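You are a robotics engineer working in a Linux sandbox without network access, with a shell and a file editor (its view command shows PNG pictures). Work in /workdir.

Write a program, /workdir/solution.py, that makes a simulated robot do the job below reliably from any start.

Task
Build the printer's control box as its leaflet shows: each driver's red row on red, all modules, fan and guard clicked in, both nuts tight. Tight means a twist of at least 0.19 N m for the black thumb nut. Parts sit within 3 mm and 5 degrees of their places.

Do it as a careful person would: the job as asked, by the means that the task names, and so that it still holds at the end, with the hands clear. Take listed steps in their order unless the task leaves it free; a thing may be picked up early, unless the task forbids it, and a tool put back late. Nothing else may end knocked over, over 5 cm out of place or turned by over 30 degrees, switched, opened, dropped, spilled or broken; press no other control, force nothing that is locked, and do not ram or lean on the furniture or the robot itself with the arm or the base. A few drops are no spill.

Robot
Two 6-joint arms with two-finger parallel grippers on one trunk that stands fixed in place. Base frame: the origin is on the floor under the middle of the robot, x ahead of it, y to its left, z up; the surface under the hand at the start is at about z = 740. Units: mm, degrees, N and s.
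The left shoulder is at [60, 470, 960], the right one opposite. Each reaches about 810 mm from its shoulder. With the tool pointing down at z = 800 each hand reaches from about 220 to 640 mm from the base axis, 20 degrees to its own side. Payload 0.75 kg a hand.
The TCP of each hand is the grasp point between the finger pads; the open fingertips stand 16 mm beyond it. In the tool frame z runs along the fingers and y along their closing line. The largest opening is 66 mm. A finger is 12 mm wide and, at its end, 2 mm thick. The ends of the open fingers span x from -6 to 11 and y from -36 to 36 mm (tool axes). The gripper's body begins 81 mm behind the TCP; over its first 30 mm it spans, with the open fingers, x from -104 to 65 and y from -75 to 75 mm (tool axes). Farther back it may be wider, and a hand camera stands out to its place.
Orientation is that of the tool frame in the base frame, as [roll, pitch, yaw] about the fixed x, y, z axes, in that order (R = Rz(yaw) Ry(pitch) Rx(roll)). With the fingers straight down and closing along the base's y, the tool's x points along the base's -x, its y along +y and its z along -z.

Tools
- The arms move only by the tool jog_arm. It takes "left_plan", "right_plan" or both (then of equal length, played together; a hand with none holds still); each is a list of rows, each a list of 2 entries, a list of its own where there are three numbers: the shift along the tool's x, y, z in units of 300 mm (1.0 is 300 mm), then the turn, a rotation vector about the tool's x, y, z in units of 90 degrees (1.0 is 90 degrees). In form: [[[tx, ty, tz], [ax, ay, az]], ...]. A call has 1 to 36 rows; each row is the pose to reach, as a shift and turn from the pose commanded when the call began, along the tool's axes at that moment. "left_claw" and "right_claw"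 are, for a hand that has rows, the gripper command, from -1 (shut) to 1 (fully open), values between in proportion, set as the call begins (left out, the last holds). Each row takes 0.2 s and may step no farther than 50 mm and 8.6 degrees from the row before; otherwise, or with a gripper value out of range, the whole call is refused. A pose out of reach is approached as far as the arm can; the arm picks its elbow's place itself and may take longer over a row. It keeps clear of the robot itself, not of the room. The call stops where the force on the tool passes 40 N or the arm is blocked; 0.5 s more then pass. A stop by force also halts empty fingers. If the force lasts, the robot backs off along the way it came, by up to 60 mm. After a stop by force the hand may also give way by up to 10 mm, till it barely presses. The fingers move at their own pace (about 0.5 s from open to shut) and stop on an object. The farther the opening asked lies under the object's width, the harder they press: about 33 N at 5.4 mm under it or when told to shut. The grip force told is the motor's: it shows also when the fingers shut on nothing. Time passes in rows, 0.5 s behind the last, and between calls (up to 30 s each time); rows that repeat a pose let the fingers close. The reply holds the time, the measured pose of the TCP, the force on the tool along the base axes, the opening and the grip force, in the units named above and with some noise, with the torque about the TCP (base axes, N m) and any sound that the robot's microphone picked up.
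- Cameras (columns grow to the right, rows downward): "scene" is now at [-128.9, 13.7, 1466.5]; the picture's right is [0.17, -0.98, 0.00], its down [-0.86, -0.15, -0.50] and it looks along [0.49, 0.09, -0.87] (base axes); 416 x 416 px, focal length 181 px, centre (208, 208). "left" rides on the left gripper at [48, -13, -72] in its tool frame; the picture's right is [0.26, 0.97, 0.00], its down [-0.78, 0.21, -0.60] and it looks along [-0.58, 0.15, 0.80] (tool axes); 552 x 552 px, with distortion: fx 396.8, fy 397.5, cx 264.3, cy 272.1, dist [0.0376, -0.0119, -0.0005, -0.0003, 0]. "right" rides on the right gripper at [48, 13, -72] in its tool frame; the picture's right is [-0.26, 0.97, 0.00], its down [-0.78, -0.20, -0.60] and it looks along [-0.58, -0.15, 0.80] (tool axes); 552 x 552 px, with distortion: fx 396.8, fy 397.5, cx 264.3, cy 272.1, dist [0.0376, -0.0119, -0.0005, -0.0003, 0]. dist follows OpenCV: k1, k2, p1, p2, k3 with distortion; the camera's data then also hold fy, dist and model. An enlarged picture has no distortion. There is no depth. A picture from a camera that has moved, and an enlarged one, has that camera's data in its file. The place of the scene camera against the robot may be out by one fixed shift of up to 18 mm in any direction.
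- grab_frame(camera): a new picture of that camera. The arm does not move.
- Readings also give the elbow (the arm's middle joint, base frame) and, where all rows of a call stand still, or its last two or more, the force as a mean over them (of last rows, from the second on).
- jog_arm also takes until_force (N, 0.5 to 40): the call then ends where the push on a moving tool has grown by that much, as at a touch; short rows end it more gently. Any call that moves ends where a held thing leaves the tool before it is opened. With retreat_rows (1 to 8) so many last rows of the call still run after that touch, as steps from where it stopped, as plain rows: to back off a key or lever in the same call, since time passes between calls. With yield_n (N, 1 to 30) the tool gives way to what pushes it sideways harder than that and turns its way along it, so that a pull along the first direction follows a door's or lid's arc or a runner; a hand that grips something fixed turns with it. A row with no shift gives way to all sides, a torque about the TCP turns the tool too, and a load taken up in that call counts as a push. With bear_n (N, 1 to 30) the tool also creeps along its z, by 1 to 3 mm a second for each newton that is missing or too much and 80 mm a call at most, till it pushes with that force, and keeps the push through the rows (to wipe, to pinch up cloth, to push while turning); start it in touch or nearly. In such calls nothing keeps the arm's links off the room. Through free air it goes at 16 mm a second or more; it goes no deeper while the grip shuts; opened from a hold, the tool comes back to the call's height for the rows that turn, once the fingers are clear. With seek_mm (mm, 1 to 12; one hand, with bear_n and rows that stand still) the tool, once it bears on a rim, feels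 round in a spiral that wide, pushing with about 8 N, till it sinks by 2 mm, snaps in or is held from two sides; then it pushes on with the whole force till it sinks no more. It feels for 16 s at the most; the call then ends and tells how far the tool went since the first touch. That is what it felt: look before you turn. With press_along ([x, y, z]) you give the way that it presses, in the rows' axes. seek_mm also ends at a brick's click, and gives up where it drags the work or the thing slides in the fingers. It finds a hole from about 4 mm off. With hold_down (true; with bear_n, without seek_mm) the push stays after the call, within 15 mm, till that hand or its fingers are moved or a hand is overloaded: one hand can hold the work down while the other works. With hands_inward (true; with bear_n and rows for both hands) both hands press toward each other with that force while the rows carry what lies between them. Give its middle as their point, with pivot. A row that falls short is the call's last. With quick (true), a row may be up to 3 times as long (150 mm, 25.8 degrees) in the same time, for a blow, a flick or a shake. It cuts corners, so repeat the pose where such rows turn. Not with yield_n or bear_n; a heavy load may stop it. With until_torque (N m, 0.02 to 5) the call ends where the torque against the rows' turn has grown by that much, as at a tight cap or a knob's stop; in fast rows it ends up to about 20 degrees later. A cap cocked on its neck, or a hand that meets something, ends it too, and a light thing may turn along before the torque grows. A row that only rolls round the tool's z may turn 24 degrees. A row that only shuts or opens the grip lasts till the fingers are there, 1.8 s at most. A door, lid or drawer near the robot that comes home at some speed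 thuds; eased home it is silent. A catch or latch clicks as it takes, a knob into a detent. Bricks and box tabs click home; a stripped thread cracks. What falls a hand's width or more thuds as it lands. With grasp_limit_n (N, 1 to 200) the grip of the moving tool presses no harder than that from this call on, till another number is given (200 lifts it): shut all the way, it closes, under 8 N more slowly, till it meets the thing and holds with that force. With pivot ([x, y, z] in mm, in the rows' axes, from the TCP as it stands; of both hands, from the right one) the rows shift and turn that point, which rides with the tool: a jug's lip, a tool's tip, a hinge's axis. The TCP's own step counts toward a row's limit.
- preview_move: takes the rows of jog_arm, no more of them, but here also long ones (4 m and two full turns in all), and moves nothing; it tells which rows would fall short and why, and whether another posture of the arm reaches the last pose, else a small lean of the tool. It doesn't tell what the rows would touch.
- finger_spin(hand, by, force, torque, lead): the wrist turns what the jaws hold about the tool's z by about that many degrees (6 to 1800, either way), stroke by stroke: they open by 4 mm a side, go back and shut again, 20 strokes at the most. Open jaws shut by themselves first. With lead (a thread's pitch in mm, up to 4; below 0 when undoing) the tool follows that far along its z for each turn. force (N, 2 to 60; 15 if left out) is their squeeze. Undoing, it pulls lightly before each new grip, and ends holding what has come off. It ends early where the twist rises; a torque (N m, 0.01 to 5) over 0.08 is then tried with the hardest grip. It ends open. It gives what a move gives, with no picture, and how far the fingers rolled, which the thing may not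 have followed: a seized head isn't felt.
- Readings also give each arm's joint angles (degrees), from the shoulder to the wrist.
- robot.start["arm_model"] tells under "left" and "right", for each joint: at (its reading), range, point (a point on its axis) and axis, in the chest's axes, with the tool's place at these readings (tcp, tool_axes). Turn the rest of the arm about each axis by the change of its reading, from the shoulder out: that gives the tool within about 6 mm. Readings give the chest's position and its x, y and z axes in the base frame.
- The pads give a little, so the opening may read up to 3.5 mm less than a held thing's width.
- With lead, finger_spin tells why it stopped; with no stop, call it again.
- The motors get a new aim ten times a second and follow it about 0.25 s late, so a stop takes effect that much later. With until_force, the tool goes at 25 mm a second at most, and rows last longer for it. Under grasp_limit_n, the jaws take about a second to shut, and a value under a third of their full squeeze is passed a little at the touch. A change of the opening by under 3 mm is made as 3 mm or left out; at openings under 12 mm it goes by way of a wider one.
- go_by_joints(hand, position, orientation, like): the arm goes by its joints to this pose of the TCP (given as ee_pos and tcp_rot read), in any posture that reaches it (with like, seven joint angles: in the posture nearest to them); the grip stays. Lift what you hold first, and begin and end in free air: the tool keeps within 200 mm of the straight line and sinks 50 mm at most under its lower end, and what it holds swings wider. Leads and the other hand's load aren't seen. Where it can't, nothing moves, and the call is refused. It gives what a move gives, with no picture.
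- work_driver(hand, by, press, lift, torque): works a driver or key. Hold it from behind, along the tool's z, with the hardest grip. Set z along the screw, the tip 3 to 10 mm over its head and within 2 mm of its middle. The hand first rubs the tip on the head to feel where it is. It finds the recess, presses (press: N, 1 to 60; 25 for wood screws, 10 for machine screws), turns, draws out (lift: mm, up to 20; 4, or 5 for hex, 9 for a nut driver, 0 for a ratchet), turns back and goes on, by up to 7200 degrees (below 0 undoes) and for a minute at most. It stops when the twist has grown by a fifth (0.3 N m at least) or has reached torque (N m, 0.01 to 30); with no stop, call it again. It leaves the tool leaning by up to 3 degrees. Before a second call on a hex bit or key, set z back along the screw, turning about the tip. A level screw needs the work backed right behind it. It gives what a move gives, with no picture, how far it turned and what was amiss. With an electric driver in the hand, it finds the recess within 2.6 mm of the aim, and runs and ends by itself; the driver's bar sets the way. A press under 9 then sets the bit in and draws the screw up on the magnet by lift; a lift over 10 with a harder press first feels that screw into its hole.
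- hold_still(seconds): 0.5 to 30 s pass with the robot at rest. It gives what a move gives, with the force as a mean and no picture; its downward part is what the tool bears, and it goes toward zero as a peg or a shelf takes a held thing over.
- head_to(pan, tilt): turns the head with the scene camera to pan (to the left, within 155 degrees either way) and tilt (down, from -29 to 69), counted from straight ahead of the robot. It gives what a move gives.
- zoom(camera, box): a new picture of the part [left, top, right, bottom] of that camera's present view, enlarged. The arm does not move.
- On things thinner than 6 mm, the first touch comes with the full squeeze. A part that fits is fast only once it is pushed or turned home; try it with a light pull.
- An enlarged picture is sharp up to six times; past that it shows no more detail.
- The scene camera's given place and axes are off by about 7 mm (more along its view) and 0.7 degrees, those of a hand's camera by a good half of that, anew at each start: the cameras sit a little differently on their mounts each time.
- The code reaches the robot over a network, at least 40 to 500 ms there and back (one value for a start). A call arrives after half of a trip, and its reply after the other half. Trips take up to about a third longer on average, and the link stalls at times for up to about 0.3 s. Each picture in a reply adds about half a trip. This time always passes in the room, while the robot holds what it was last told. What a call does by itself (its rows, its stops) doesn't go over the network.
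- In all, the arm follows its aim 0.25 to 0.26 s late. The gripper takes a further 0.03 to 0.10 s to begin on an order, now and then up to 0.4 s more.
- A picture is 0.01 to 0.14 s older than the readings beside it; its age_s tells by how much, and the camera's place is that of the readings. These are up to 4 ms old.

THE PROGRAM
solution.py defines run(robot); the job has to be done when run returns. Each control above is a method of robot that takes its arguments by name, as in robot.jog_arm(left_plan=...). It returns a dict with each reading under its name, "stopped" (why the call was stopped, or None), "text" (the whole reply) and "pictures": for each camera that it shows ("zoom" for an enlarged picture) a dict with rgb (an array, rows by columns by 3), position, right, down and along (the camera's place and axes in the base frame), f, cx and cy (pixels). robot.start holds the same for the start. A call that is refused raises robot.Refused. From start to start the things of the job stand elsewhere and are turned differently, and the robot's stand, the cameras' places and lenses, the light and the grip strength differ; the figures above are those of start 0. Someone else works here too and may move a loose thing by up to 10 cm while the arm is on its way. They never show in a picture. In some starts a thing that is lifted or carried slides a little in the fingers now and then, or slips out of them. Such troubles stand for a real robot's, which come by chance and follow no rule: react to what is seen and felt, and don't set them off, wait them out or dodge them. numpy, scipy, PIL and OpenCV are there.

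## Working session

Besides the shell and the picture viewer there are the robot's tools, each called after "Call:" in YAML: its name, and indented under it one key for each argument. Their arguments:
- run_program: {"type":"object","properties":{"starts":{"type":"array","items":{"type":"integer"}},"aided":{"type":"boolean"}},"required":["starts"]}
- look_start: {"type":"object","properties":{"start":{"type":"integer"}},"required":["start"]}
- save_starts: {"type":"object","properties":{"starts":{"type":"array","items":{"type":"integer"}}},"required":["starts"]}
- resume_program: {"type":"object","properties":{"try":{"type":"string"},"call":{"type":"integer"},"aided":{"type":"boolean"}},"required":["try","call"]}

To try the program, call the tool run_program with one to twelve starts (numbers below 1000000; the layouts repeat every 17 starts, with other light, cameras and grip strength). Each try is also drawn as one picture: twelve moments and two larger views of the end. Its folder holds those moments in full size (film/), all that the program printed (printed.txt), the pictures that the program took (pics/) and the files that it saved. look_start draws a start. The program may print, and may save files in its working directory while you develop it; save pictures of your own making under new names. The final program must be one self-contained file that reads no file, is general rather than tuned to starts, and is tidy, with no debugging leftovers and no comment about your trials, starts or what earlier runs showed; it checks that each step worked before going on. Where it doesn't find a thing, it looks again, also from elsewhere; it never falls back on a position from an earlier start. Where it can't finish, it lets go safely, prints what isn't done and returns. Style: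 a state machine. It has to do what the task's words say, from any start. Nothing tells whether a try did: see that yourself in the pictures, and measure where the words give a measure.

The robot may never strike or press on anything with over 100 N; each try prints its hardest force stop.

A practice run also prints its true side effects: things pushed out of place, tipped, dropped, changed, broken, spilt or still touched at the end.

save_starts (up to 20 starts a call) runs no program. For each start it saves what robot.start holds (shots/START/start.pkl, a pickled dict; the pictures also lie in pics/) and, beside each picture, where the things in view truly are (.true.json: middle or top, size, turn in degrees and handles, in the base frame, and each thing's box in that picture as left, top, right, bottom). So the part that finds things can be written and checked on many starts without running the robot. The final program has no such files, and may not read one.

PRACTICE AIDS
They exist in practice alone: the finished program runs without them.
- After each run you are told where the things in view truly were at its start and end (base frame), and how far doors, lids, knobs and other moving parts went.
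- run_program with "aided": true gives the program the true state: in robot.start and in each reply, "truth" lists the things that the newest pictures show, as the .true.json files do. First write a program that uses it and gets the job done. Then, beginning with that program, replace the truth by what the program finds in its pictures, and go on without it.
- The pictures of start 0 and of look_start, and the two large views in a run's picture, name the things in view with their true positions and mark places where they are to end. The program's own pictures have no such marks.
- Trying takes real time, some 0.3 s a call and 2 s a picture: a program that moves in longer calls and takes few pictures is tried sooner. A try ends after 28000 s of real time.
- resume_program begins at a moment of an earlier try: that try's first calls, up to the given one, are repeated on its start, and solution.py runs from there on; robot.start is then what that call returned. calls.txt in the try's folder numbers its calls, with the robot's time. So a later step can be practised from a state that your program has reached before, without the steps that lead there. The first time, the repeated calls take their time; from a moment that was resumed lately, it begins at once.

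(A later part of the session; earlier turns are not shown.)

```bash
cd /workdir && ls && wc -l src/*.py hooks.py x9.py && cat src/a_geom.py src/b_shape.py
```

```text
L
dev.py
fit0.pkl
found.pkl
hooks.py
k1.py
k2.py
k3.py
k4.py
k5.py
k6.py
k7.py
k9.py
lib0.py
m1.py
m2.py
m3.py
m4.py
m5.py
meas.py
mont.py
ortho.py
par.json
pics
pk.py
plot.py
pmodels.py
runs
s1.py
s2.py
shots
solution.py
src
start0
t1.py
tab.py
vs.py
x1.py
x2.py
x3.py
x4.py
x5.py
x5_base.py
x6.py
x7.py
x8.py
x9.py
   86 src/a_geom.py
  115 src/b_shape.py
  139 src/c_models.py
  268 src/d_vision.py
   75 src/e_fingers.py
  245 src/f_arm.py
   64 src/g_survey.py
   59 src/h_things.py
  228 src/i_job.py
   70 hooks.py
   30 x9.py
 1379 total
"""Builds the printer's control box, step by step as its leaflet shows.

Every part has a small 3-D model.  The head camera finds the parts roughly, the
hand cameras fit the models' edges to measure them against the fingers, and the
arms close the remaining gap by looking and moving in turn.  Lengths are in mm
and angles in degrees.  A pose is a 4 x 4 matrix.  A part's own x runs to the
right and its y away from the builder, as in the leaflet.
"""
import copy

import cv2
import numpy as np
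from scipy.optimize import least_squares
from scipy.spatial.transform import Rotation

TABLE = 740.0
UP = np.array([0.0, 0.0, 1.0])


# ---------------------------------------------------------------- geometry

def pose(position=(0, 0, 0), turn=None):
    T = np.eye(4)
    T[:3, 3] = position
    if turn is not None:
        T[:3, :3] = turn
    return T


def shift(x=0.0, y=0.0, z=0.0):
    return pose((x, y, z))


def rot(vector):
    return Rotation.from_rotvec(np.asarray(vector, float), degrees=True).as_matrix()


def rotvec(R):
    return Rotation.from_matrix(R[:3, :3]).as_rotvec(degrees=True)


def spin(angle):
    return pose(turn=rot((0, 0, angle)))


def flat(x, y, z, yaw):
    return pose((x, y, z), rot((0, 0, yaw)))


def inv(T):
    return pose(-T[:3, :3].T @ T[:3, 3], T[:3, :3].T)


def apply(T, points):
    return np.asarray(points, float) @ T[:3, :3].T + T[:3, 3]


def yaw_of(T):
    return np.degrees(np.arctan2(T[1, 0] - T[0, 1], T[0, 0] + T[1, 1]))


def tilt_of(T):
    return np.degrees(np.arccos(np.clip(T[2, 2], -1, 1)))


def wrap(angle, period=360.0):
    return (angle + period / 2) % period - period / 2


def unit(v):
    v = np.asarray(v, float)
    return v / np.maximum(np.linalg.norm(v, axis=-1, keepdims=True), 1e-9)


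def norm(v):
    return float(np.linalg.norm(v))


def nudged(T, step):
    """T shifted by step[:3] and turned about its origin by step[3:], in the outer axes."""
    return pose(T[:3, 3] + step[:3], rot(step[3:]) @ T[:3, :3])


def between(A, B):
    """The step for which nudged(A, step) is B."""
    return np.r_[B[:3, 3] - A[:3, 3], rotvec(B[:3, :3] @ A[:3, :3].T)]


# ---------------------------------------------------------------- solids

class Shape:
    """A rigid thing made of coloured boxes and upright cylinders."""

    def __init__(self):
        self.solids = []

    def box(self, x, y, width, depth, bottom, top, colour, edges=True):
        self.solids.append((x, y, (bottom + top) / 2, width / 2, depth / 2, (top - bottom) / 2, 0, edges, *colour))
        return self

    def disc(self, x, y, diameter, bottom, top, colour, edges=True):
        self.solids.append((x, y, (bottom + top) / 2, diameter / 2, diameter / 2, (top - bottom) / 2, 1, edges, *colour))
        return self

    def frame(self, x, y, width, depth, wall, bottom, top, colour):
        for side in (-1, 1):
            self.box(x + side * (width - wall) / 2, y, wall, depth, bottom, top, colour)
            self.box(x, y + side * (depth - wall) / 2, width - 2 * wall, wall, bottom, top, colour)
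        return self

    def add(self, other, offset=(0, 0, 0)):
        self.solids += [(*np.add(s[:3], offset), *s[3:]) for s in other.solids]
        return self

    def corners(self):
        """The eight corners of the box round each solid."""
        S = np.array(self.solids)
        return S[:, None, :3] + S[:, None, 3:6] * (2 * np.indices((2, 2, 2)).reshape(3, -1).T - 1)

    def distance(self, points):
        """How far each point lies from the nearest solid."""
        S = np.array(self.solids, 'f4')
        offset = np.abs(points.astype('f4')[:, None] - S[:, :3])
        outside = np.maximum(offset - S[:, 3:6], 0) ** 2
        radial = np.maximum(np.hypot(offset[..., 0], offset[..., 1]) - S[:, 3], 0) ** 2
        return np.sqrt((np.where(S[:, 6] > 0, radial, outside[..., 0] + outside[..., 1]) + outside[..., 2]).min(1))

    def cast(self, origin, rays):
        """Nearest hit of each ray: its distance in ray lengths, and the colour seen there."""
        S = np.array(self.solids)
        depth = np.full(len(rays), np.inf)
        colour = np.zeros((len(rays), 3))
        rays = np.where(np.abs(rays) < 1e-9, 1e-9, rays)
        length = np.linalg.norm(rays, axis=1)
        to_middle = S[:, :3] - origin
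        reach = np.sqrt(np.maximum((to_middle ** 2).sum(1) - (S[:, 3:6] ** 2).sum(1), 0))
        inside = reach == 0
        along = to_middle.astype('f4') @ (rays / length[:, None]).T.astype('f4')
        k, n = np.nonzero((along > reach[:, None] - 0.01) | inside[:, None])
        o, d, half = -to_middle[k], rays[n], S[k, 3:6]
        near = (-np.sign(d) * half - o) / d
        far = (np.sign(d) * half - o) / d
        round_ = np.nonzero(S[k, 6])[0]
        if len(round_):
            a = (d[round_, :2] ** 2).sum(1)
            b = (d[round_, :2] * o[round_, :2]).sum(1)
            root = b * b - a * ((o[round_, :2] ** 2).sum(1) - half[round_, 0] ** 2)
            gap = np.where(root > 0, np.sqrt(np.abs(root)), -1e9)
            near[round_, 0] = near[round_, 1] = (-b - gap) / a
            far[round_, 0] = far[round_, 1] = (-b + gap) / a
        enter = np.maximum(np.maximum(near[:, 0], near[:, 1]), near[:, 2])
        leave = np.minimum(np.minimum(far[:, 0], far[:, 1]), far[:, 2])
        hit = np.nonzero((enter < leave) & (enter > 0))[0]
        hit = hit[np.argsort(-enter[hit], kind='stable')]
        shade = np.where(near[hit, 2] >= enter[hit], 1.0, np.where(near[hit, 0] >= enter[hit], 0.62, 0.58))
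        depth[n[hit]] = enter[hit]
        colour[n[hit]] = S[k[hit], 8:] * shade[:, None]
        return depth, colour

    def edge_points(self, origin, spacing):
        """Points on the edges that face origin, with their directions; spacing is an angle in radians."""
        S = np.array(self.solids)
        S = S[S[:, 7] > 0]
        starts, ends = [], []
        B = S[S[:, 6] == 0]
        for axis in range(3):
            i, j = (axis + 1) % 3, (axis + 2) % 3
            for si in (-1, 1):
                for sj in (-1, 1):
                    corner = np.zeros(3)
                    corner[[axis, i, j]] = -1, si, sj
                    a = B[:, :3] + B[:, 3:6] * corner
                    facing = (si * (origin[i] - a[:, i]) > 0) | (sj * (origin[j] - a[:, j]) > 0)
                    if i == 2 or j == 2:
                        facing &= (B[:, 5] > 0.05) | (corner[2] > 0)
                    corner[axis] = 1
                    starts.append(a[facing])
                    ends.append((B[:, :3] + B[:, 3:6] * corner)[facing])
        points, ways = [], []
        for x, y, z, radius, _, height in S[S[:, 6] == 1, :6]:
            toward = origin[:2] - (x, y)
            count = int(np.clip(6.3 * radius / (spacing * norm(origin - (x, y, z))), 8, 120))
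            angle = np.arange(count) * 2 * np.pi / count
            ring = np.c_[np.cos(angle), np.sin(angle), np.zeros(count)]
            for level in (z + height, z - height)[:1 + (height > 0.05)]:
                points.append((x, y, level) + radius * ring)
                ways.append(np.cross(UP, ring))
            if norm(toward) > 1.05 * radius:
                for side in (-1, 1):
                    a = np.arctan2(toward[1], toward[0]) + side * np.arccos(radius / norm(toward))
                    rim = np.array([[x + radius * np.cos(a), y + radius * np.sin(a), z]])
                    starts.append(rim - height * UP)
                    ends.append(rim + height * UP)
        a, b = np.vstack(starts), np.vstack(ends)
        seen = np.linalg.norm(unit(a - origin) - unit(b - origin), axis=1)
        count = np.minimum((seen / spacing + 0.35).astype(int), 150)
        index = np.repeat(np.arange(len(a)), count)
        share = (np.arange(len(index)) - np.repeat(np.cumsum(count) - count, count) + 0.5) / count[index]
        points.append(a[index] + (b - a)[index] * share[:, None])
        ways.append(unit(b - a)[index])
        return np.vstack(points), np.vstack(ways)
```

```bash
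cd /workdir && cat src/c_models.py
```

```text
# ---------------------------------------------------------------- the parts

WOOD, GREY, WHITE, STEEL = (160, 125, 88), (165, 160, 152), (220, 216, 208), (175, 178, 188)
RED, GREEN, BLUE, YELLOW = (200, 40, 42), (65, 160, 75), (35, 75, 165), (220, 170, 25)
ORANGE, PURPLE, TEAL, GOLD = (222, 115, 42), (105, 62, 160), (45, 125, 120), (205, 145, 35)
BLACK, HOLE, BRASS, LACQUER = (45, 45, 48), (30, 25, 20), (215, 175, 70), (65, 125, 90)

STUD_X, STUD_TOP = 80.0, 70.0
PLATE_TOP, BOARD_TOP, BOARD_THICKNESS, REST_TOP = 4.0, 18.6, 1.6, 14.0
HOOD_ROOF, COLLAR_TOP = 56.0, 64.0
HOLDER_TOP, STRIP_TOP = 8.0, 6.0
SLEEVE_LENGTH, NUT_HEIGHT, FAN_HEIGHT, GUARD_HEIGHT = 40.0, 14.0, 20.0, 9.6


def plate_shape():
    shape = Shape().box(0, 0, 204, 148, 0, PLATE_TOP, STEEL)
    for x in (-STUD_X, STUD_X):
        for y, width in ((-53.1, 7.2), (0, 12.5), (53.1, 7.2)):
            shape.disc(x, y, width, PLATE_TOP, BOARD_TOP - BOARD_THICKNESS, BRASS)
        shape.disc(x, 0, 5.6, BOARD_TOP - BOARD_THICKNESS, STUD_TOP - 1, (100, 98, 95))
        shape.disc(x, 0, 4.1, STUD_TOP - 1, STUD_TOP, WHITE)
    return shape


def hood_shape():
    shape = Shape().box(0, 0, 200, 144, 0, HOOD_ROOF, ORANGE).frame(0, 0, 45.4, 45.4, 2.3, HOOD_ROOF, COLLAR_TOP, ORANGE)
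    for x, width in ((-STUD_X, 7.3), (0, 31.7), (STUD_X, 7.3)):
        shape.disc(x, 0, width, HOOD_ROOF, HOOD_ROOF + 0.02, HOLE)
    for k in range(-5, 6):
        shape.box(14 * k, -72, 2.7, 0.04, 17, 41, (60, 35, 15))
    return shape


def driver_shape():
    shape = Shape().box(0, 0, 17.5, 22.4, 2.47, 4.09, WHITE).box(0, 0, 11.96, 14.8, 4.09, 6.8, BLUE)
    for side, colour in ((-1, RED), (1, BLACK)):
        shape.box(6.4 * side, 0, 4.3, 22.35, 0, 2.47, colour).box(7.46 * side, 0, 2.58, 22.1, 4.09, 4.29, colour)
    for x in (-5.4, -1.8, 1.8, 5.4):
        shape.box(x, 0, 1.17, 14.8, 6.8, 15.85, BLUE)
    return shape


def sink_shape():
    shape = Shape().box(0, 0, 21.96, 21.9, 0, 3, GOLD)
    for x in np.linspace(-10.39, 10.39, 6):
        shape.box(x, 0, 1.18, 21.9, 3, 14, GOLD)
    return shape


def terminal_shape():
    shape = Shape().box(0, 0, 20.74, 12.83, 0, 14.36, GREEN)
    for x in (-7.5, -2.5, 2.5, 7.5):
        shape.disc(x, 0.2, 3.58, 14.36, 14.38, STEEL).box(x, -6.415, 3.05, 0.04, 5.1, 9.17, HOLE)
    return shape


def fuse_shape(colour):
    return Shape().box(0, 0, 18.7, 4.65, 0, 10.93, colour).box(0, 0, 19.3, 5.9, 10.93, 12.43, colour)


def guard_shape():
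    top, gap = GUARD_HEIGHT, (90, 75, 60)
    shape = Shape().box(0, 0, 45, 45, 0, top, WHITE).box(0, 0, 37, 37, top, top + 0.01, gap)
    for k, width in enumerate((34.5, 23.4, 12.3)):
        shape.disc(0, 0, width, top, top + 0.02 + 0.02 * k, WHITE).disc(0, 0, width - 4.4, top, top + 0.03 + 0.02 * k, gap)
    return shape.box(0, 0, 37, 2.2, top, top + 0.09, WHITE).box(0, 0, 2.2, 37, top, top + 0.09, WHITE)


def fan_shape():
    top = FAN_HEIGHT
    return Shape().box(0, 0, 40, 40, 0, top, (50, 50, 54)).disc(0, 0, 37.5, top, top + 0.02, (20, 20, 20)).disc(0, 0, 16, top, top + 0.04, WHITE)


def sleeve_shape():
    return Shape().disc(0, 0, 13.5, 0, SLEEVE_LENGTH, TEAL).disc(0, 0, 6.7, SLEEVE_LENGTH, SLEEVE_LENGTH + 0.02, (15, 40, 38))


def nut_shape():
    top = NUT_HEIGHT
    return Shape().disc(0, 0, 25.4, 0, top, BLACK).disc(0, 0, 9.9, top, top + 0.02, (150, 105, 40)).disc(0, 0, 6.8, top, top + 0.04, HOLE)


class Module:
    """A plug-in module.  Its origin lies where its body meets the socket's rim."""

    def __init__(self, name, shape, slot, place, socket, colour, rest, floor, width):
        self.name, self.shape, self.socket, self.colour = name, shape, socket, colour
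        self.in_holder = np.array([(slot % 4 - 1.5) * 40, (1 - slot // 4) * 46, rest])
        self.on_board = np.array([*place, socket[2]])
        self.floor, self.width = floor, width


DRIVER = driver_shape()
RADIO = Shape().box(0, 0, 24.46, 15.47, 0, 10.7, PURPLE).box(0, 0, 15.36, 11.7, 10.7, 10.72, WHITE)
MODULES = [Module(f'driver {k + 1}', DRIVER, slot, (29 * (k - 2), 42.1), (4.5, 22.6, 7.8), RED, 16.6, 5.3, 14.8)
           for k, slot in enumerate((0, 1, 2, 3, 7))] + [
    Module('heater relay', Shape().box(0, 0, 18.62, 15.06, 0, 14.2, ORANGE), 6, (42, 0), (19.3, 15.35, 6.9), ORANGE, 15.57, 2, 15.1),
    Module('heat sink', sink_shape(), 5, (0, 0), (21.3, 21.3, 4.85), BLACK, 12.96, 2, 21.9),
    Module('radio module', RADIO, 4, (-42, 0), (23.3, 11.3, 6.85), PURPLE, 15.33, 1, 15.5),
    Module('yellow fuse', fuse_shape(YELLOW), 11, (61, -41.95), (19.9, 6.75, 8.85), YELLOW, 16.98, 2, 5.5),
    Module('red fuse', fuse_shape(RED), 10, (30, -41.95), (19.9, 6.75, 8.85), RED, 16.98, 2, 5.5),
    Module('left terminal block', terminal_shape(), 8, (-62, -41.95), (22.95, 13.3, 7.85), GREEN, 15.82, 2, 12.8),
    Module('right terminal block', terminal_shape(), 9, (-30, -41.95), (22.95, 13.3, 7.85), GREEN, 15.82, 2, 12.8)]
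CAPACITOR = (1, -41.95)


def board_shape():
    """The main board; its origin lies in the middle of its upper face."""
    shape = Shape().box(0, 0, 180, 124, -BOARD_THICKNESS, 0, LACQUER)
    shape.disc(*CAPACITOR, 15.9, 0, 22.1, BLACK).disc(*CAPACITOR, 12.1, 22.1, 22.12, WHITE)
    for x in (-79.2, 79.2):
        shape.disc(x, 0, 12, 0, 0.02, (215, 200, 130)).disc(x, 0, 6.6, 0, 0.04, HOLE)
    for module in MODULES:
        (x, y, top), (width, depth, _) = module.on_board, module.socket
        if module.shape is DRIVER:
            shape.frame(x - 6.4, y, width, depth, 1.45, 0, top, RED).frame(x + 6.4, y, width, depth, 1.45, 0, top, BLACK)
        else:
            shape.frame(x, y, width, depth, 2.3, 0, top, module.colour)
    return shape


def holder_shape():
    shape = Shape().box(0, 0, 166.7, 131.2, 0, HOLDER_TOP, GREY)
    for module in MODULES:
        x, y, top = module.in_holder
        for offset in (-6.4, 6.4) if module.shape is DRIVER else (0,):
            shape.box(x + offset, y, module.socket[0] + 0.7, module.socket[1] + 0.7, HOLDER_TOP, top, GREY)
    return shape


def strip_shape():
    return Shape().box(0, 0, 92.7, 33, 0, STRIP_TOP, GREY)


def rest_shape():
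    """Room for the rest on which the main board waits."""
    return Shape().box(0, 0, 150, 110, 0, REST_TOP, WOOD, edges=False)
```

```bash
cd /workdir && cat src/d_vision.py src/e_fingers.py
```

```text
# ---------------------------------------------------------------- fitting models to pictures

TONES = np.array([[0.33, 0.33, 0.33], [0.7, -0.7, 0.0], [-0.35, -0.35, 0.7]], 'f4').T


class Picture:
    """A picture without distortion, from a camera at the pose `at`."""

    def __init__(self, data, at):
        self.f, self.centre, self.at = data['f'], np.array([data['cx'], data['cy']]) - 0.5, at
        self.rgb = data['rgb']
        self.size = self.rgb.shape[0]
        self.tones = self.rgb.astype('f4') @ TONES
        self.clear = np.ones(self.rgb.shape[:2], np.uint8)
        self.reliefs = {}

    def within(self, frame):
        """The same picture for poses that are given in this frame."""
        other = copy.copy(self)
        other.at = inv(frame) @ self.at
        return other

    def project(self, T, points):
        X = apply(inv(self.at) @ T, points)
        return X[:, :2] / np.maximum(X[:, 2:], 1.0) * self.f + self.centre

    def rays(self, pixels):
        return np.c_[(pixels - self.centre) / self.f, np.ones(len(pixels))] @ self.at[:3, :3].T

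    def shows(self, pixels, margin=3):
        inside = ((pixels > margin) & (pixels < self.size - 1 - margin)).all(1)
        cell = np.clip(pixels, 0, self.size - 1).astype(int)
        return inside & (self.clear[cell[:, 1], cell[:, 0]] > 0)

    def trace(self, things, pixels):
        """Depth, colour and index of the thing (a shape with its pose) that each pixel should show."""
        rays = self.rays(pixels)
        depth, colour = np.full(len(rays), np.inf), np.tile(np.array(WOOD, float), (len(rays), 1))
        index = np.full(len(rays), -1)
        for k, (shape, T) in enumerate(things):
            d, c = shape.cast(apply(inv(T), self.at[:3, 3]), rays @ T[:3, :3])
            nearer = d < depth
            depth[nearer], colour[nearer], index[nearer] = d[nearer], c[nearer], k
        return depth, colour, index

    def motion(self, T, points):
        """How the points' pixels move with a step of T (see nudged): an N x 2 x 6 array."""
        arm = points @ T[:3, :3].T
        X = (arm + T[:3, 3] - self.at[:3, 3]) @ self.at[:3, :3]
        lens = np.zeros((len(X), 2, 3))
        lens[:, 0, 0] = lens[:, 1, 1] = 1
        lens[:, :, 2] = -X[:, :2] / X[:, 2:]
        lens = lens @ self.at[:3, :3].T * (self.f / X[:, 2])[:, None, None]
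        return np.concatenate([lens, np.cross(arm[:, None], lens) * np.pi / 180], axis=2)

    def outline(self, shape, T):
        """The box (left, top, right, bottom) that holds the shape's image."""
        pixels = self.project(T, shape.corners().reshape(-1, 3))
        return np.r_[pixels.min(0), pixels.max(0)]

    def hide(self, T, points, margin):
        """Leave out the convex patch that the points span, and margin pixels round it."""
        hull = cv2.convexHull(np.clip(self.project(T, points), -20000, 20000).astype(np.int32))
        cv2.fillConvexPoly(self.clear, hull, 0)
        cv2.polylines(self.clear, [hull], True, 0, 2 * int(margin) + 1)
        self.reliefs = {}

    def relief(self, factor, width):
        if (factor, width) not in self.reliefs:
            size = self.size // factor
            crop = slice(0, size * factor)
            tones = cv2.resize(self.tones[crop, crop], (size, size), interpolation=cv2.INTER_AREA)
            clear = cv2.resize(self.clear[crop, crop] * 255, (size, size), interpolation=cv2.INTER_AREA) > 250
            self.reliefs[factor, width] = relief(tones, clear, width)
        return self.reliefs[factor, width]


def relief(tones, clear, width):
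    """Local contrast, levelled so that no bright spot outweighs the rest."""
    weight = clear.astype('f4')[..., None]
    tones = tones * weight

    def mean(sigma):
        return cv2.GaussianBlur(tones, (0, 0), sigma) / (cv2.GaussianBlur(weight, (0, 0), sigma)[..., None] + 1e-3)

    detail = (mean(0.8) - mean(width)) * weight
    return detail / np.sqrt((detail ** 2).sum(2, keepdims=True) + 12.0 ** 2)


def sketch(pic, things, factor, width, beyond=0):
    """The relief that the first thing should give in the shrunk picture, with its corner and 3-D points."""
    shape, T = things[0]
    size = pic.size // factor
    box = (pic.outline(shape, T) / factor + (-6, -6, 7, 7)).astype(int)
    left, top, right, bottom = np.clip(box, -beyond, size + beyond)
    if right - left < 14 or bottom - top < 14:
        return None
    rows, columns = np.mgrid[top:bottom, left:right]
    pixels = (np.c_[columns.ravel(), rows.ravel()] + 0.5) * factor - 0.5
    depth, colour, index = pic.trace(things, pixels)
    own = (index == 0).reshape(rows.shape)
    if own.sum() < 30:
        return None
    points = apply(inv(T), pic.at[:3, 3] + pic.rays(pixels) * np.where(index == 0, depth, 0)[:, None])
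    near = cv2.dilate(own.astype(np.uint8), np.ones((9, 9), np.uint8))
    tones = colour.astype('f4').reshape(*rows.shape, 3) @ TONES
    return relief(tones, np.ones_like(own), width) * near[..., None], np.array([left, top]), points.reshape(*rows.shape, 3), own


def solve_points(pic, T, points, pixels, prior, noise):
    """The pose near the prior (pose, spreads) that lays the points on the pixels."""
    for scale in (6, 3, 1.5, 1, 1):
        miss = pixels - pic.project(T, points)
        weight = 1 / (1 + (miss ** 2).sum(1) / (scale * noise) ** 2) / noise ** 2
        J = pic.motion(T, points)
        stiffness = np.diag(1 / np.asarray(prior[1], float) ** 2)
        T = nudged(T, np.linalg.solve(np.einsum('nki,n,nkj->ij', J, weight, J) + stiffness,
                                      np.einsum('nki,n,nk->i', J, weight, miss) + stiffness @ between(T, prior[0])))
    return T


def slide_match(pic, things, spread, reach, turns=(0,), sizes=(1,), detail=100):
    """Slide the first thing's sketch over the picture, by up to reach pixels.  Gives its pose and the likeness."""
    shape, T = things[0]
    box = pic.outline(shape, T)
    factor = int(np.clip(round(max(box[2:] - box[:2]) / detail), 1, 4))
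    steps = int(min(reach, pic.size) / factor) + 1
    drawn = sketch(pic, things, factor, 4.0, min(steps, 40))
    if drawn is None:
        return T, 0.0
    pattern, corner, points, own = drawn
    seen = pic.relief(factor, 4.0)
    pad = steps + 41
    seen = cv2.copyMakeBorder(seen, pad, pad, pad, pad, cv2.BORDER_CONSTANT)
    height, width = own.shape
    left, top = corner + pad - steps
    window = seen[top:top + height + 2 * steps, left:left + width + 2 * steps]
    best = (-1.0, None)
    for turn in turns:
        for size in sizes:
            warp = cv2.getRotationMatrix2D((width / 2, height / 2), turn, size)
            warped = cv2.warpAffine(pattern, warp, (width, height))
            _, score, _, where = cv2.minMaxLoc(cv2.matchTemplate(window, warped, cv2.TM_CCORR))
            score /= np.sqrt((warped ** 2).sum() * (pattern ** 2).sum()) + 1e-6
            if score > best[0]:
                warp[:, 2] += corner + where - steps
                best = (score, warp)
    rows, columns = np.nonzero(own)
    some = np.linspace(0, len(rows) - 1, 40).astype(int)
    pixels = (np.c_[columns[some], rows[some], np.ones(40)] @ best[1].T + 0.5) * factor - 0.5
    chosen = points[rows[some], columns[some]]
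    start = nudged(T, np.r_[np.diff(pic.rays(np.array([pic.project(T, chosen).mean(0), pixels.mean(0)])), axis=0)[0]
                            * (inv(pic.at) @ T)[2, 3], 0, 0, 0])
    return solve_points(pic, start, chosen, pixels, (T, spread), 4.0 * factor), best[0]


def patch_match(pic, things, prior, factor, steps=5):
    """Refine the first thing's pose by sliding small patches of its sketch."""
    T = things[0][1]
    drawn = sketch(pic, things, factor, 3.0)
    if drawn is None:
        return T
    pattern, corner, points, own = drawn
    seen = cv2.copyMakeBorder(pic.relief(factor, 3.0), steps, steps, steps, steps, cv2.BORDER_CONSTANT)
    half = 10
    marks, pixels = [], []
    strength = cv2.cornerMinEigenVal(np.abs(pattern).sum(2) + pattern[..., 0] + pattern[..., 1], 9) * own
    for _ in range(60):
        _, peak, _, (column, row) = cv2.minMaxLoc(strength)
        if peak < 1e-3:
            break
        cv2.circle(strength, (column, row), 8, 0, -1)
        top, left = max(row - half, 0), max(column - half, 0)
        patch = pattern[top:row + half + 1, left:column + half + 1]
        y, x = top + corner[1], left + corner[0]
        window = seen[y:y + patch.shape[0] + 2 * steps, x:x + patch.shape[1] + 2 * steps]
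        _, score, _, where = cv2.minMaxLoc(cv2.matchTemplate(window, patch, cv2.TM_CCORR_NORMED))
        if score > 0.45:
            marks.append(points[row, column])
            pixels.append((corner + (column, row) + where - steps + 0.5) * factor - 0.5)
    if len(marks) < 4:
        return T
    return solve_points(pic, T, np.array(marks), np.array(pixels), prior, 0.8 * factor)


def visible_edges(pic, things, spacing):
    """The first thing's visible edge points, their normals in the picture, and the change of tone across them."""
    shape, T = things[0]
    points, ways = shape.edge_points(apply(inv(T), pic.at[:3, 3]), spacing / pic.f)
    pixels = pic.project(T, points)
    keep = np.nonzero(pic.shows(pixels))[0]
    depth = pic.trace(things, pixels[keep])[0]
    keep = keep[depth > apply(inv(pic.at) @ T, points[keep])[:, 2] - 0.15]
    across = unit(pic.project(T, points[keep] + 0.1 * ways[keep]) - pixels[keep])[:, ::-1] * (1, -1)
    colour = pic.trace(things, np.vstack([pixels[keep] + 1.2 * across, pixels[keep] - 1.2 * across]))[1]
    change = (colour[:len(keep)] - colour[len(keep):]) @ TONES
    marked = np.linalg.norm(change, axis=1) > 12
    return points[keep[marked]], across[marked], unit(change[marked]), keep[marked]


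def edge_profiles(pic, pixels, across, change, reach):
    """Along each normal, the peaks of the expected change of tone: their offsets and strengths (0 to 1)."""
    offsets = np.arange(-reach - 1.0, reach + 1.01, 0.5)
    line = pixels[:, None] + offsets[:, None] * across[:, None]
    tones = 0
    for side in (-1.5, 0, 1.5):
        where = (line + side * across[:, None, ::-1] * (1, -1)).astype('f4')
        tones = tones + cv2.remap(pic.tones, where, None, cv2.INTER_CUBIC, borderMode=cv2.BORDER_REPLICATE) / 3
    slope = (tones[:, 3:] - tones[:, :-3]) / 1.5
    rise = np.einsum('nkc,nc->nk', slope, change)
    size = np.linalg.norm(slope, axis=2) + 1e-6
    value = np.maximum(rise, 0) * np.sqrt(np.clip(rise / size, 0, 1))
    before, here, after = value[:, :-2], value[:, 1:-1], value[:, 2:]
    peak = (here > before) & (here >= after)
    where = offsets[1:-4] + 0.75 + 0.25 * (after - before) / np.maximum(2 * here - before - after, 1e-6) * peak
    return where, peak * here ** 2 / (here ** 2 + 5.0 ** 2)


def nearest_peaks(where, strength, expected, width):
    pick = np.argmax(strength * np.exp(-0.5 * ((where - expected[:, None]) / width) ** 2), axis=1)
    rows = np.arange(len(pick))
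    miss = where[rows, pick] - expected
    return miss, strength[rows, pick] / (1 + (miss / width) ** 2) ** 2


def edge_fit(pics, things, prior, reaches=(6, 3)):
    """Fit the first thing's edges.  Gives its pose, the share of edges found and the pose's stiffness."""
    shape, T = things[0]
    base = np.diag(1 / np.asarray(prior[1], float) ** 2)
    stiffness, share = base, 0.0
    for reach in reaches:
        rows = []
        for pic in pics:
            box = np.clip(pic.outline(shape, T), 0, pic.size)
            spacing = np.clip(max(box[2:] - box[:2]) / 50, 3, 8)
            points, across, change, _ = visible_edges(pic, [(shape, T)] + list(things[1:]), spacing)
            if len(points):
                rows.append((np.einsum('nk,nki->ni', across, pic.motion(T, points)),
                             *edge_profiles(pic, pic.project(T, points), across, change, reach)))
        if sum(len(row[0]) for row in rows) < 12:
            return T, 0.0, base
        J, where, strength = (np.vstack(part) for part in zip(*rows))
        step, trust = np.zeros(6), min(1.0, 150 / len(J))
        for width in np.geomspace(0.6 * reach, 0.8, 6):
            miss, weight = nearest_peaks(where, strength, J @ step, width)
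            stiffness = J.T @ (J * weight[:, None]) * trust + base
            step += np.linalg.solve(stiffness, J.T @ (weight * miss) * trust + base @ (between(T, prior[0]) - step))
        miss, weight = nearest_peaks(where, strength, J @ step, 1.5)
        T, share = nudged(T, step), weight.mean()
    return T, share, stiffness


def locate(pic, things, doubt, spread):
    """Fit the first thing, which may lie doubt mm from its given pose.  Gives its pose and the share of edges found."""
    shape, T = things[0]
    prior, others = (T, spread), list(things[1:])
    reach = doubt * pic.f / norm(T[:3, 3] - pic.at[:3, 3])
    if reach > 14:
        turn = min(2 * spread[5], 9)
        T, _ = slide_match(pic, things, spread, reach, (-turn, -turn / 2, 0, turn / 2, turn), (0.94, 1, 1.06))
    if reach > 5:
        box = np.clip(pic.outline(shape, T), 0, pic.size)
        factor = int(np.clip(max(box[2:] - box[:2]) / 130, 1, 3))
        for factor in (factor, max(factor - 1, 1 + (factor > 1))):
            T = patch_match(pic, [(shape, T)] + others, prior, factor)
    return edge_fit([pic], [(shape, T)] + others, prior)[:2]


# ---------------------------------------------------------------- the fingers as their own camera sees them

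MOUNTS = {'left': pose((48.2, -12.7, -73.9), rot((-31.16, -23.98, 72.44))),
          'right': pose((48.2, 13.3, -73.9), rot((-25.69, -33.37, 100.8)))}
TIP_X, TIP_Z = 2.1, 16.0
# Corners of a finger in the tool frame, with y counted outward from its pad.
TIP_FRONT, TIP_BACK, TIP_OUTER = (7.03, -0.06, 16), (-2.85, 0, 16.4), (7.03, 2.44, 16)
SHANK_OUTER, SHANK_BACK = (15.17, 19.65, -24), (-17.21, 3.95, -24)
BLADE = np.array([TIP_FRONT, TIP_BACK, TIP_OUTER, (-2.85, 2.5, 16.4), (17, 4.5, -33), (17, 23.5, -33), (-28, 6.5, -54), (-28, 25, -54)])
KNUCKLE = np.array([(x, y, z) for x, z in ((17, -33), (29, -41), (35, -52), (34, -61), (-28, -54)) for y in (4.5 - (z + 33) / 12, 28)])


def finger(points, side, gap):
    return np.asarray(points, float) * (1, side, 1) + (0, side * gap / 2, 0)


def hide_fingers(pic, tool, gap):
    for side in (-1, 1):
        for piece in (BLADE, KNUCKLE):
            pic.hide(tool, finger(piece, side, gap), 2 + pic.f / 300)


def lattice(low, high, spacing):
    return np.stack(np.meshgrid(*(np.linspace(a, b, int((b - a) / spacing) + 2) for a, b in zip(low, high))), 3).reshape(-1, 3)


def hand_points(mount, gap):
    """Points all over the fingers, the camera and the gripper's body, in the tool frame."""
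    share = np.r_[np.linspace(0, 0.5, 8), 0.65, 0.8, 1][:, None, None]
    blade = (BLADE[:4] + share * (BLADE[[4, 6, 5, 7]] - BLADE[:4])).reshape(-1, 3)
    fingers = [finger(np.vstack([blade, KNUCKLE]), side, gap) for side in (-1, 1)]
    return np.vstack(fingers + [apply(mount, lattice((-22, -22, -20), (22, 22, 0), 14)), lattice((-104, -75, -111), (65, 75, -81), 31)])


def finger_edges(gap):
    """Points on the fingers' outlines, the outlines' directions, and the way into the finger."""
    points, ways, inward = [], [], []
    for side in (-1, 1):
        for a, b, count, way_in in ((TIP_FRONT, TIP_BACK, 8, (0, 1, -1)), (TIP_BACK, SHANK_BACK, 16, (1, 1, 0)),
                                    (TIP_OUTER, SHANK_OUTER, 16, (-1, -1, 0))):
            a, b = finger([a, b], side, gap)
            points += list(a + (b - a) * np.linspace(0.1, 0.9, count)[:, None])
            ways += [unit(b - a)] * count
            inward += [np.multiply(way_in, (1, side, 1))] * count
    return np.array(points), np.array(ways), np.array(inward)


def fit_mount(shots, nominal):
    """The camera's pose on the tool, from (picture data, opening) pairs; and the share of edges found."""
    pics = [(Picture(data, nominal), gap) for data, gap in shots]
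    base = np.diag(1 / np.array([4, 4, 4, 0.4, 0.4, 0.4]) ** 2)
    brighter = unit((1, 0.1, -0.15))
    to_camera = nominal[:3, 3]
    frame = start = pose(to_camera)
    for reach in (40, 24, 12, 5, 3):
        rows = []
        for pic, gap in pics:
            points, ways, inward = finger_edges(gap)
            points = points - to_camera
            pixels = pic.project(frame, points)
            across = unit(pic.project(frame, points + 0.1 * ways) - pixels)[:, ::-1] * (1, -1)
            across *= -np.sign(((pic.project(frame, points + 0.1 * inward) - pixels) * across).sum(1))[:, None]
            where, strength = edge_profiles(pic, pixels, across, np.tile(brighter, (len(pixels), 1)), reach)
            inner = cv2.remap(pic.tones[..., 0], (pixels[:, None] + (where[..., None] - 3) * across[:, None]).astype('f4'), None, cv2.INTER_LINEAR)
            rows.append((np.einsum('nk,nki->ni', across, pic.motion(frame, points)), where,
                         strength * pic.shows(pixels)[:, None] / (1 + (inner / 70) ** 4)))
        J, where, strength = (np.vstack(part) for part in zip(*rows))
        step = np.zeros(6)
        for width in np.geomspace(0.7 * reach, 1.0, 10):
            miss, weight = nearest_peaks(where, strength, J @ step, width)
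            step += np.linalg.solve(J.T @ (J * weight[:, None]) + base, J.T @ (weight * miss) + base @ (between(frame, start) - step))
        frame = nudged(frame, step)
    return start @ inv(frame) @ nominal, nearest_peaks(where, strength, J @ step, 1.5)[1].mean()
```

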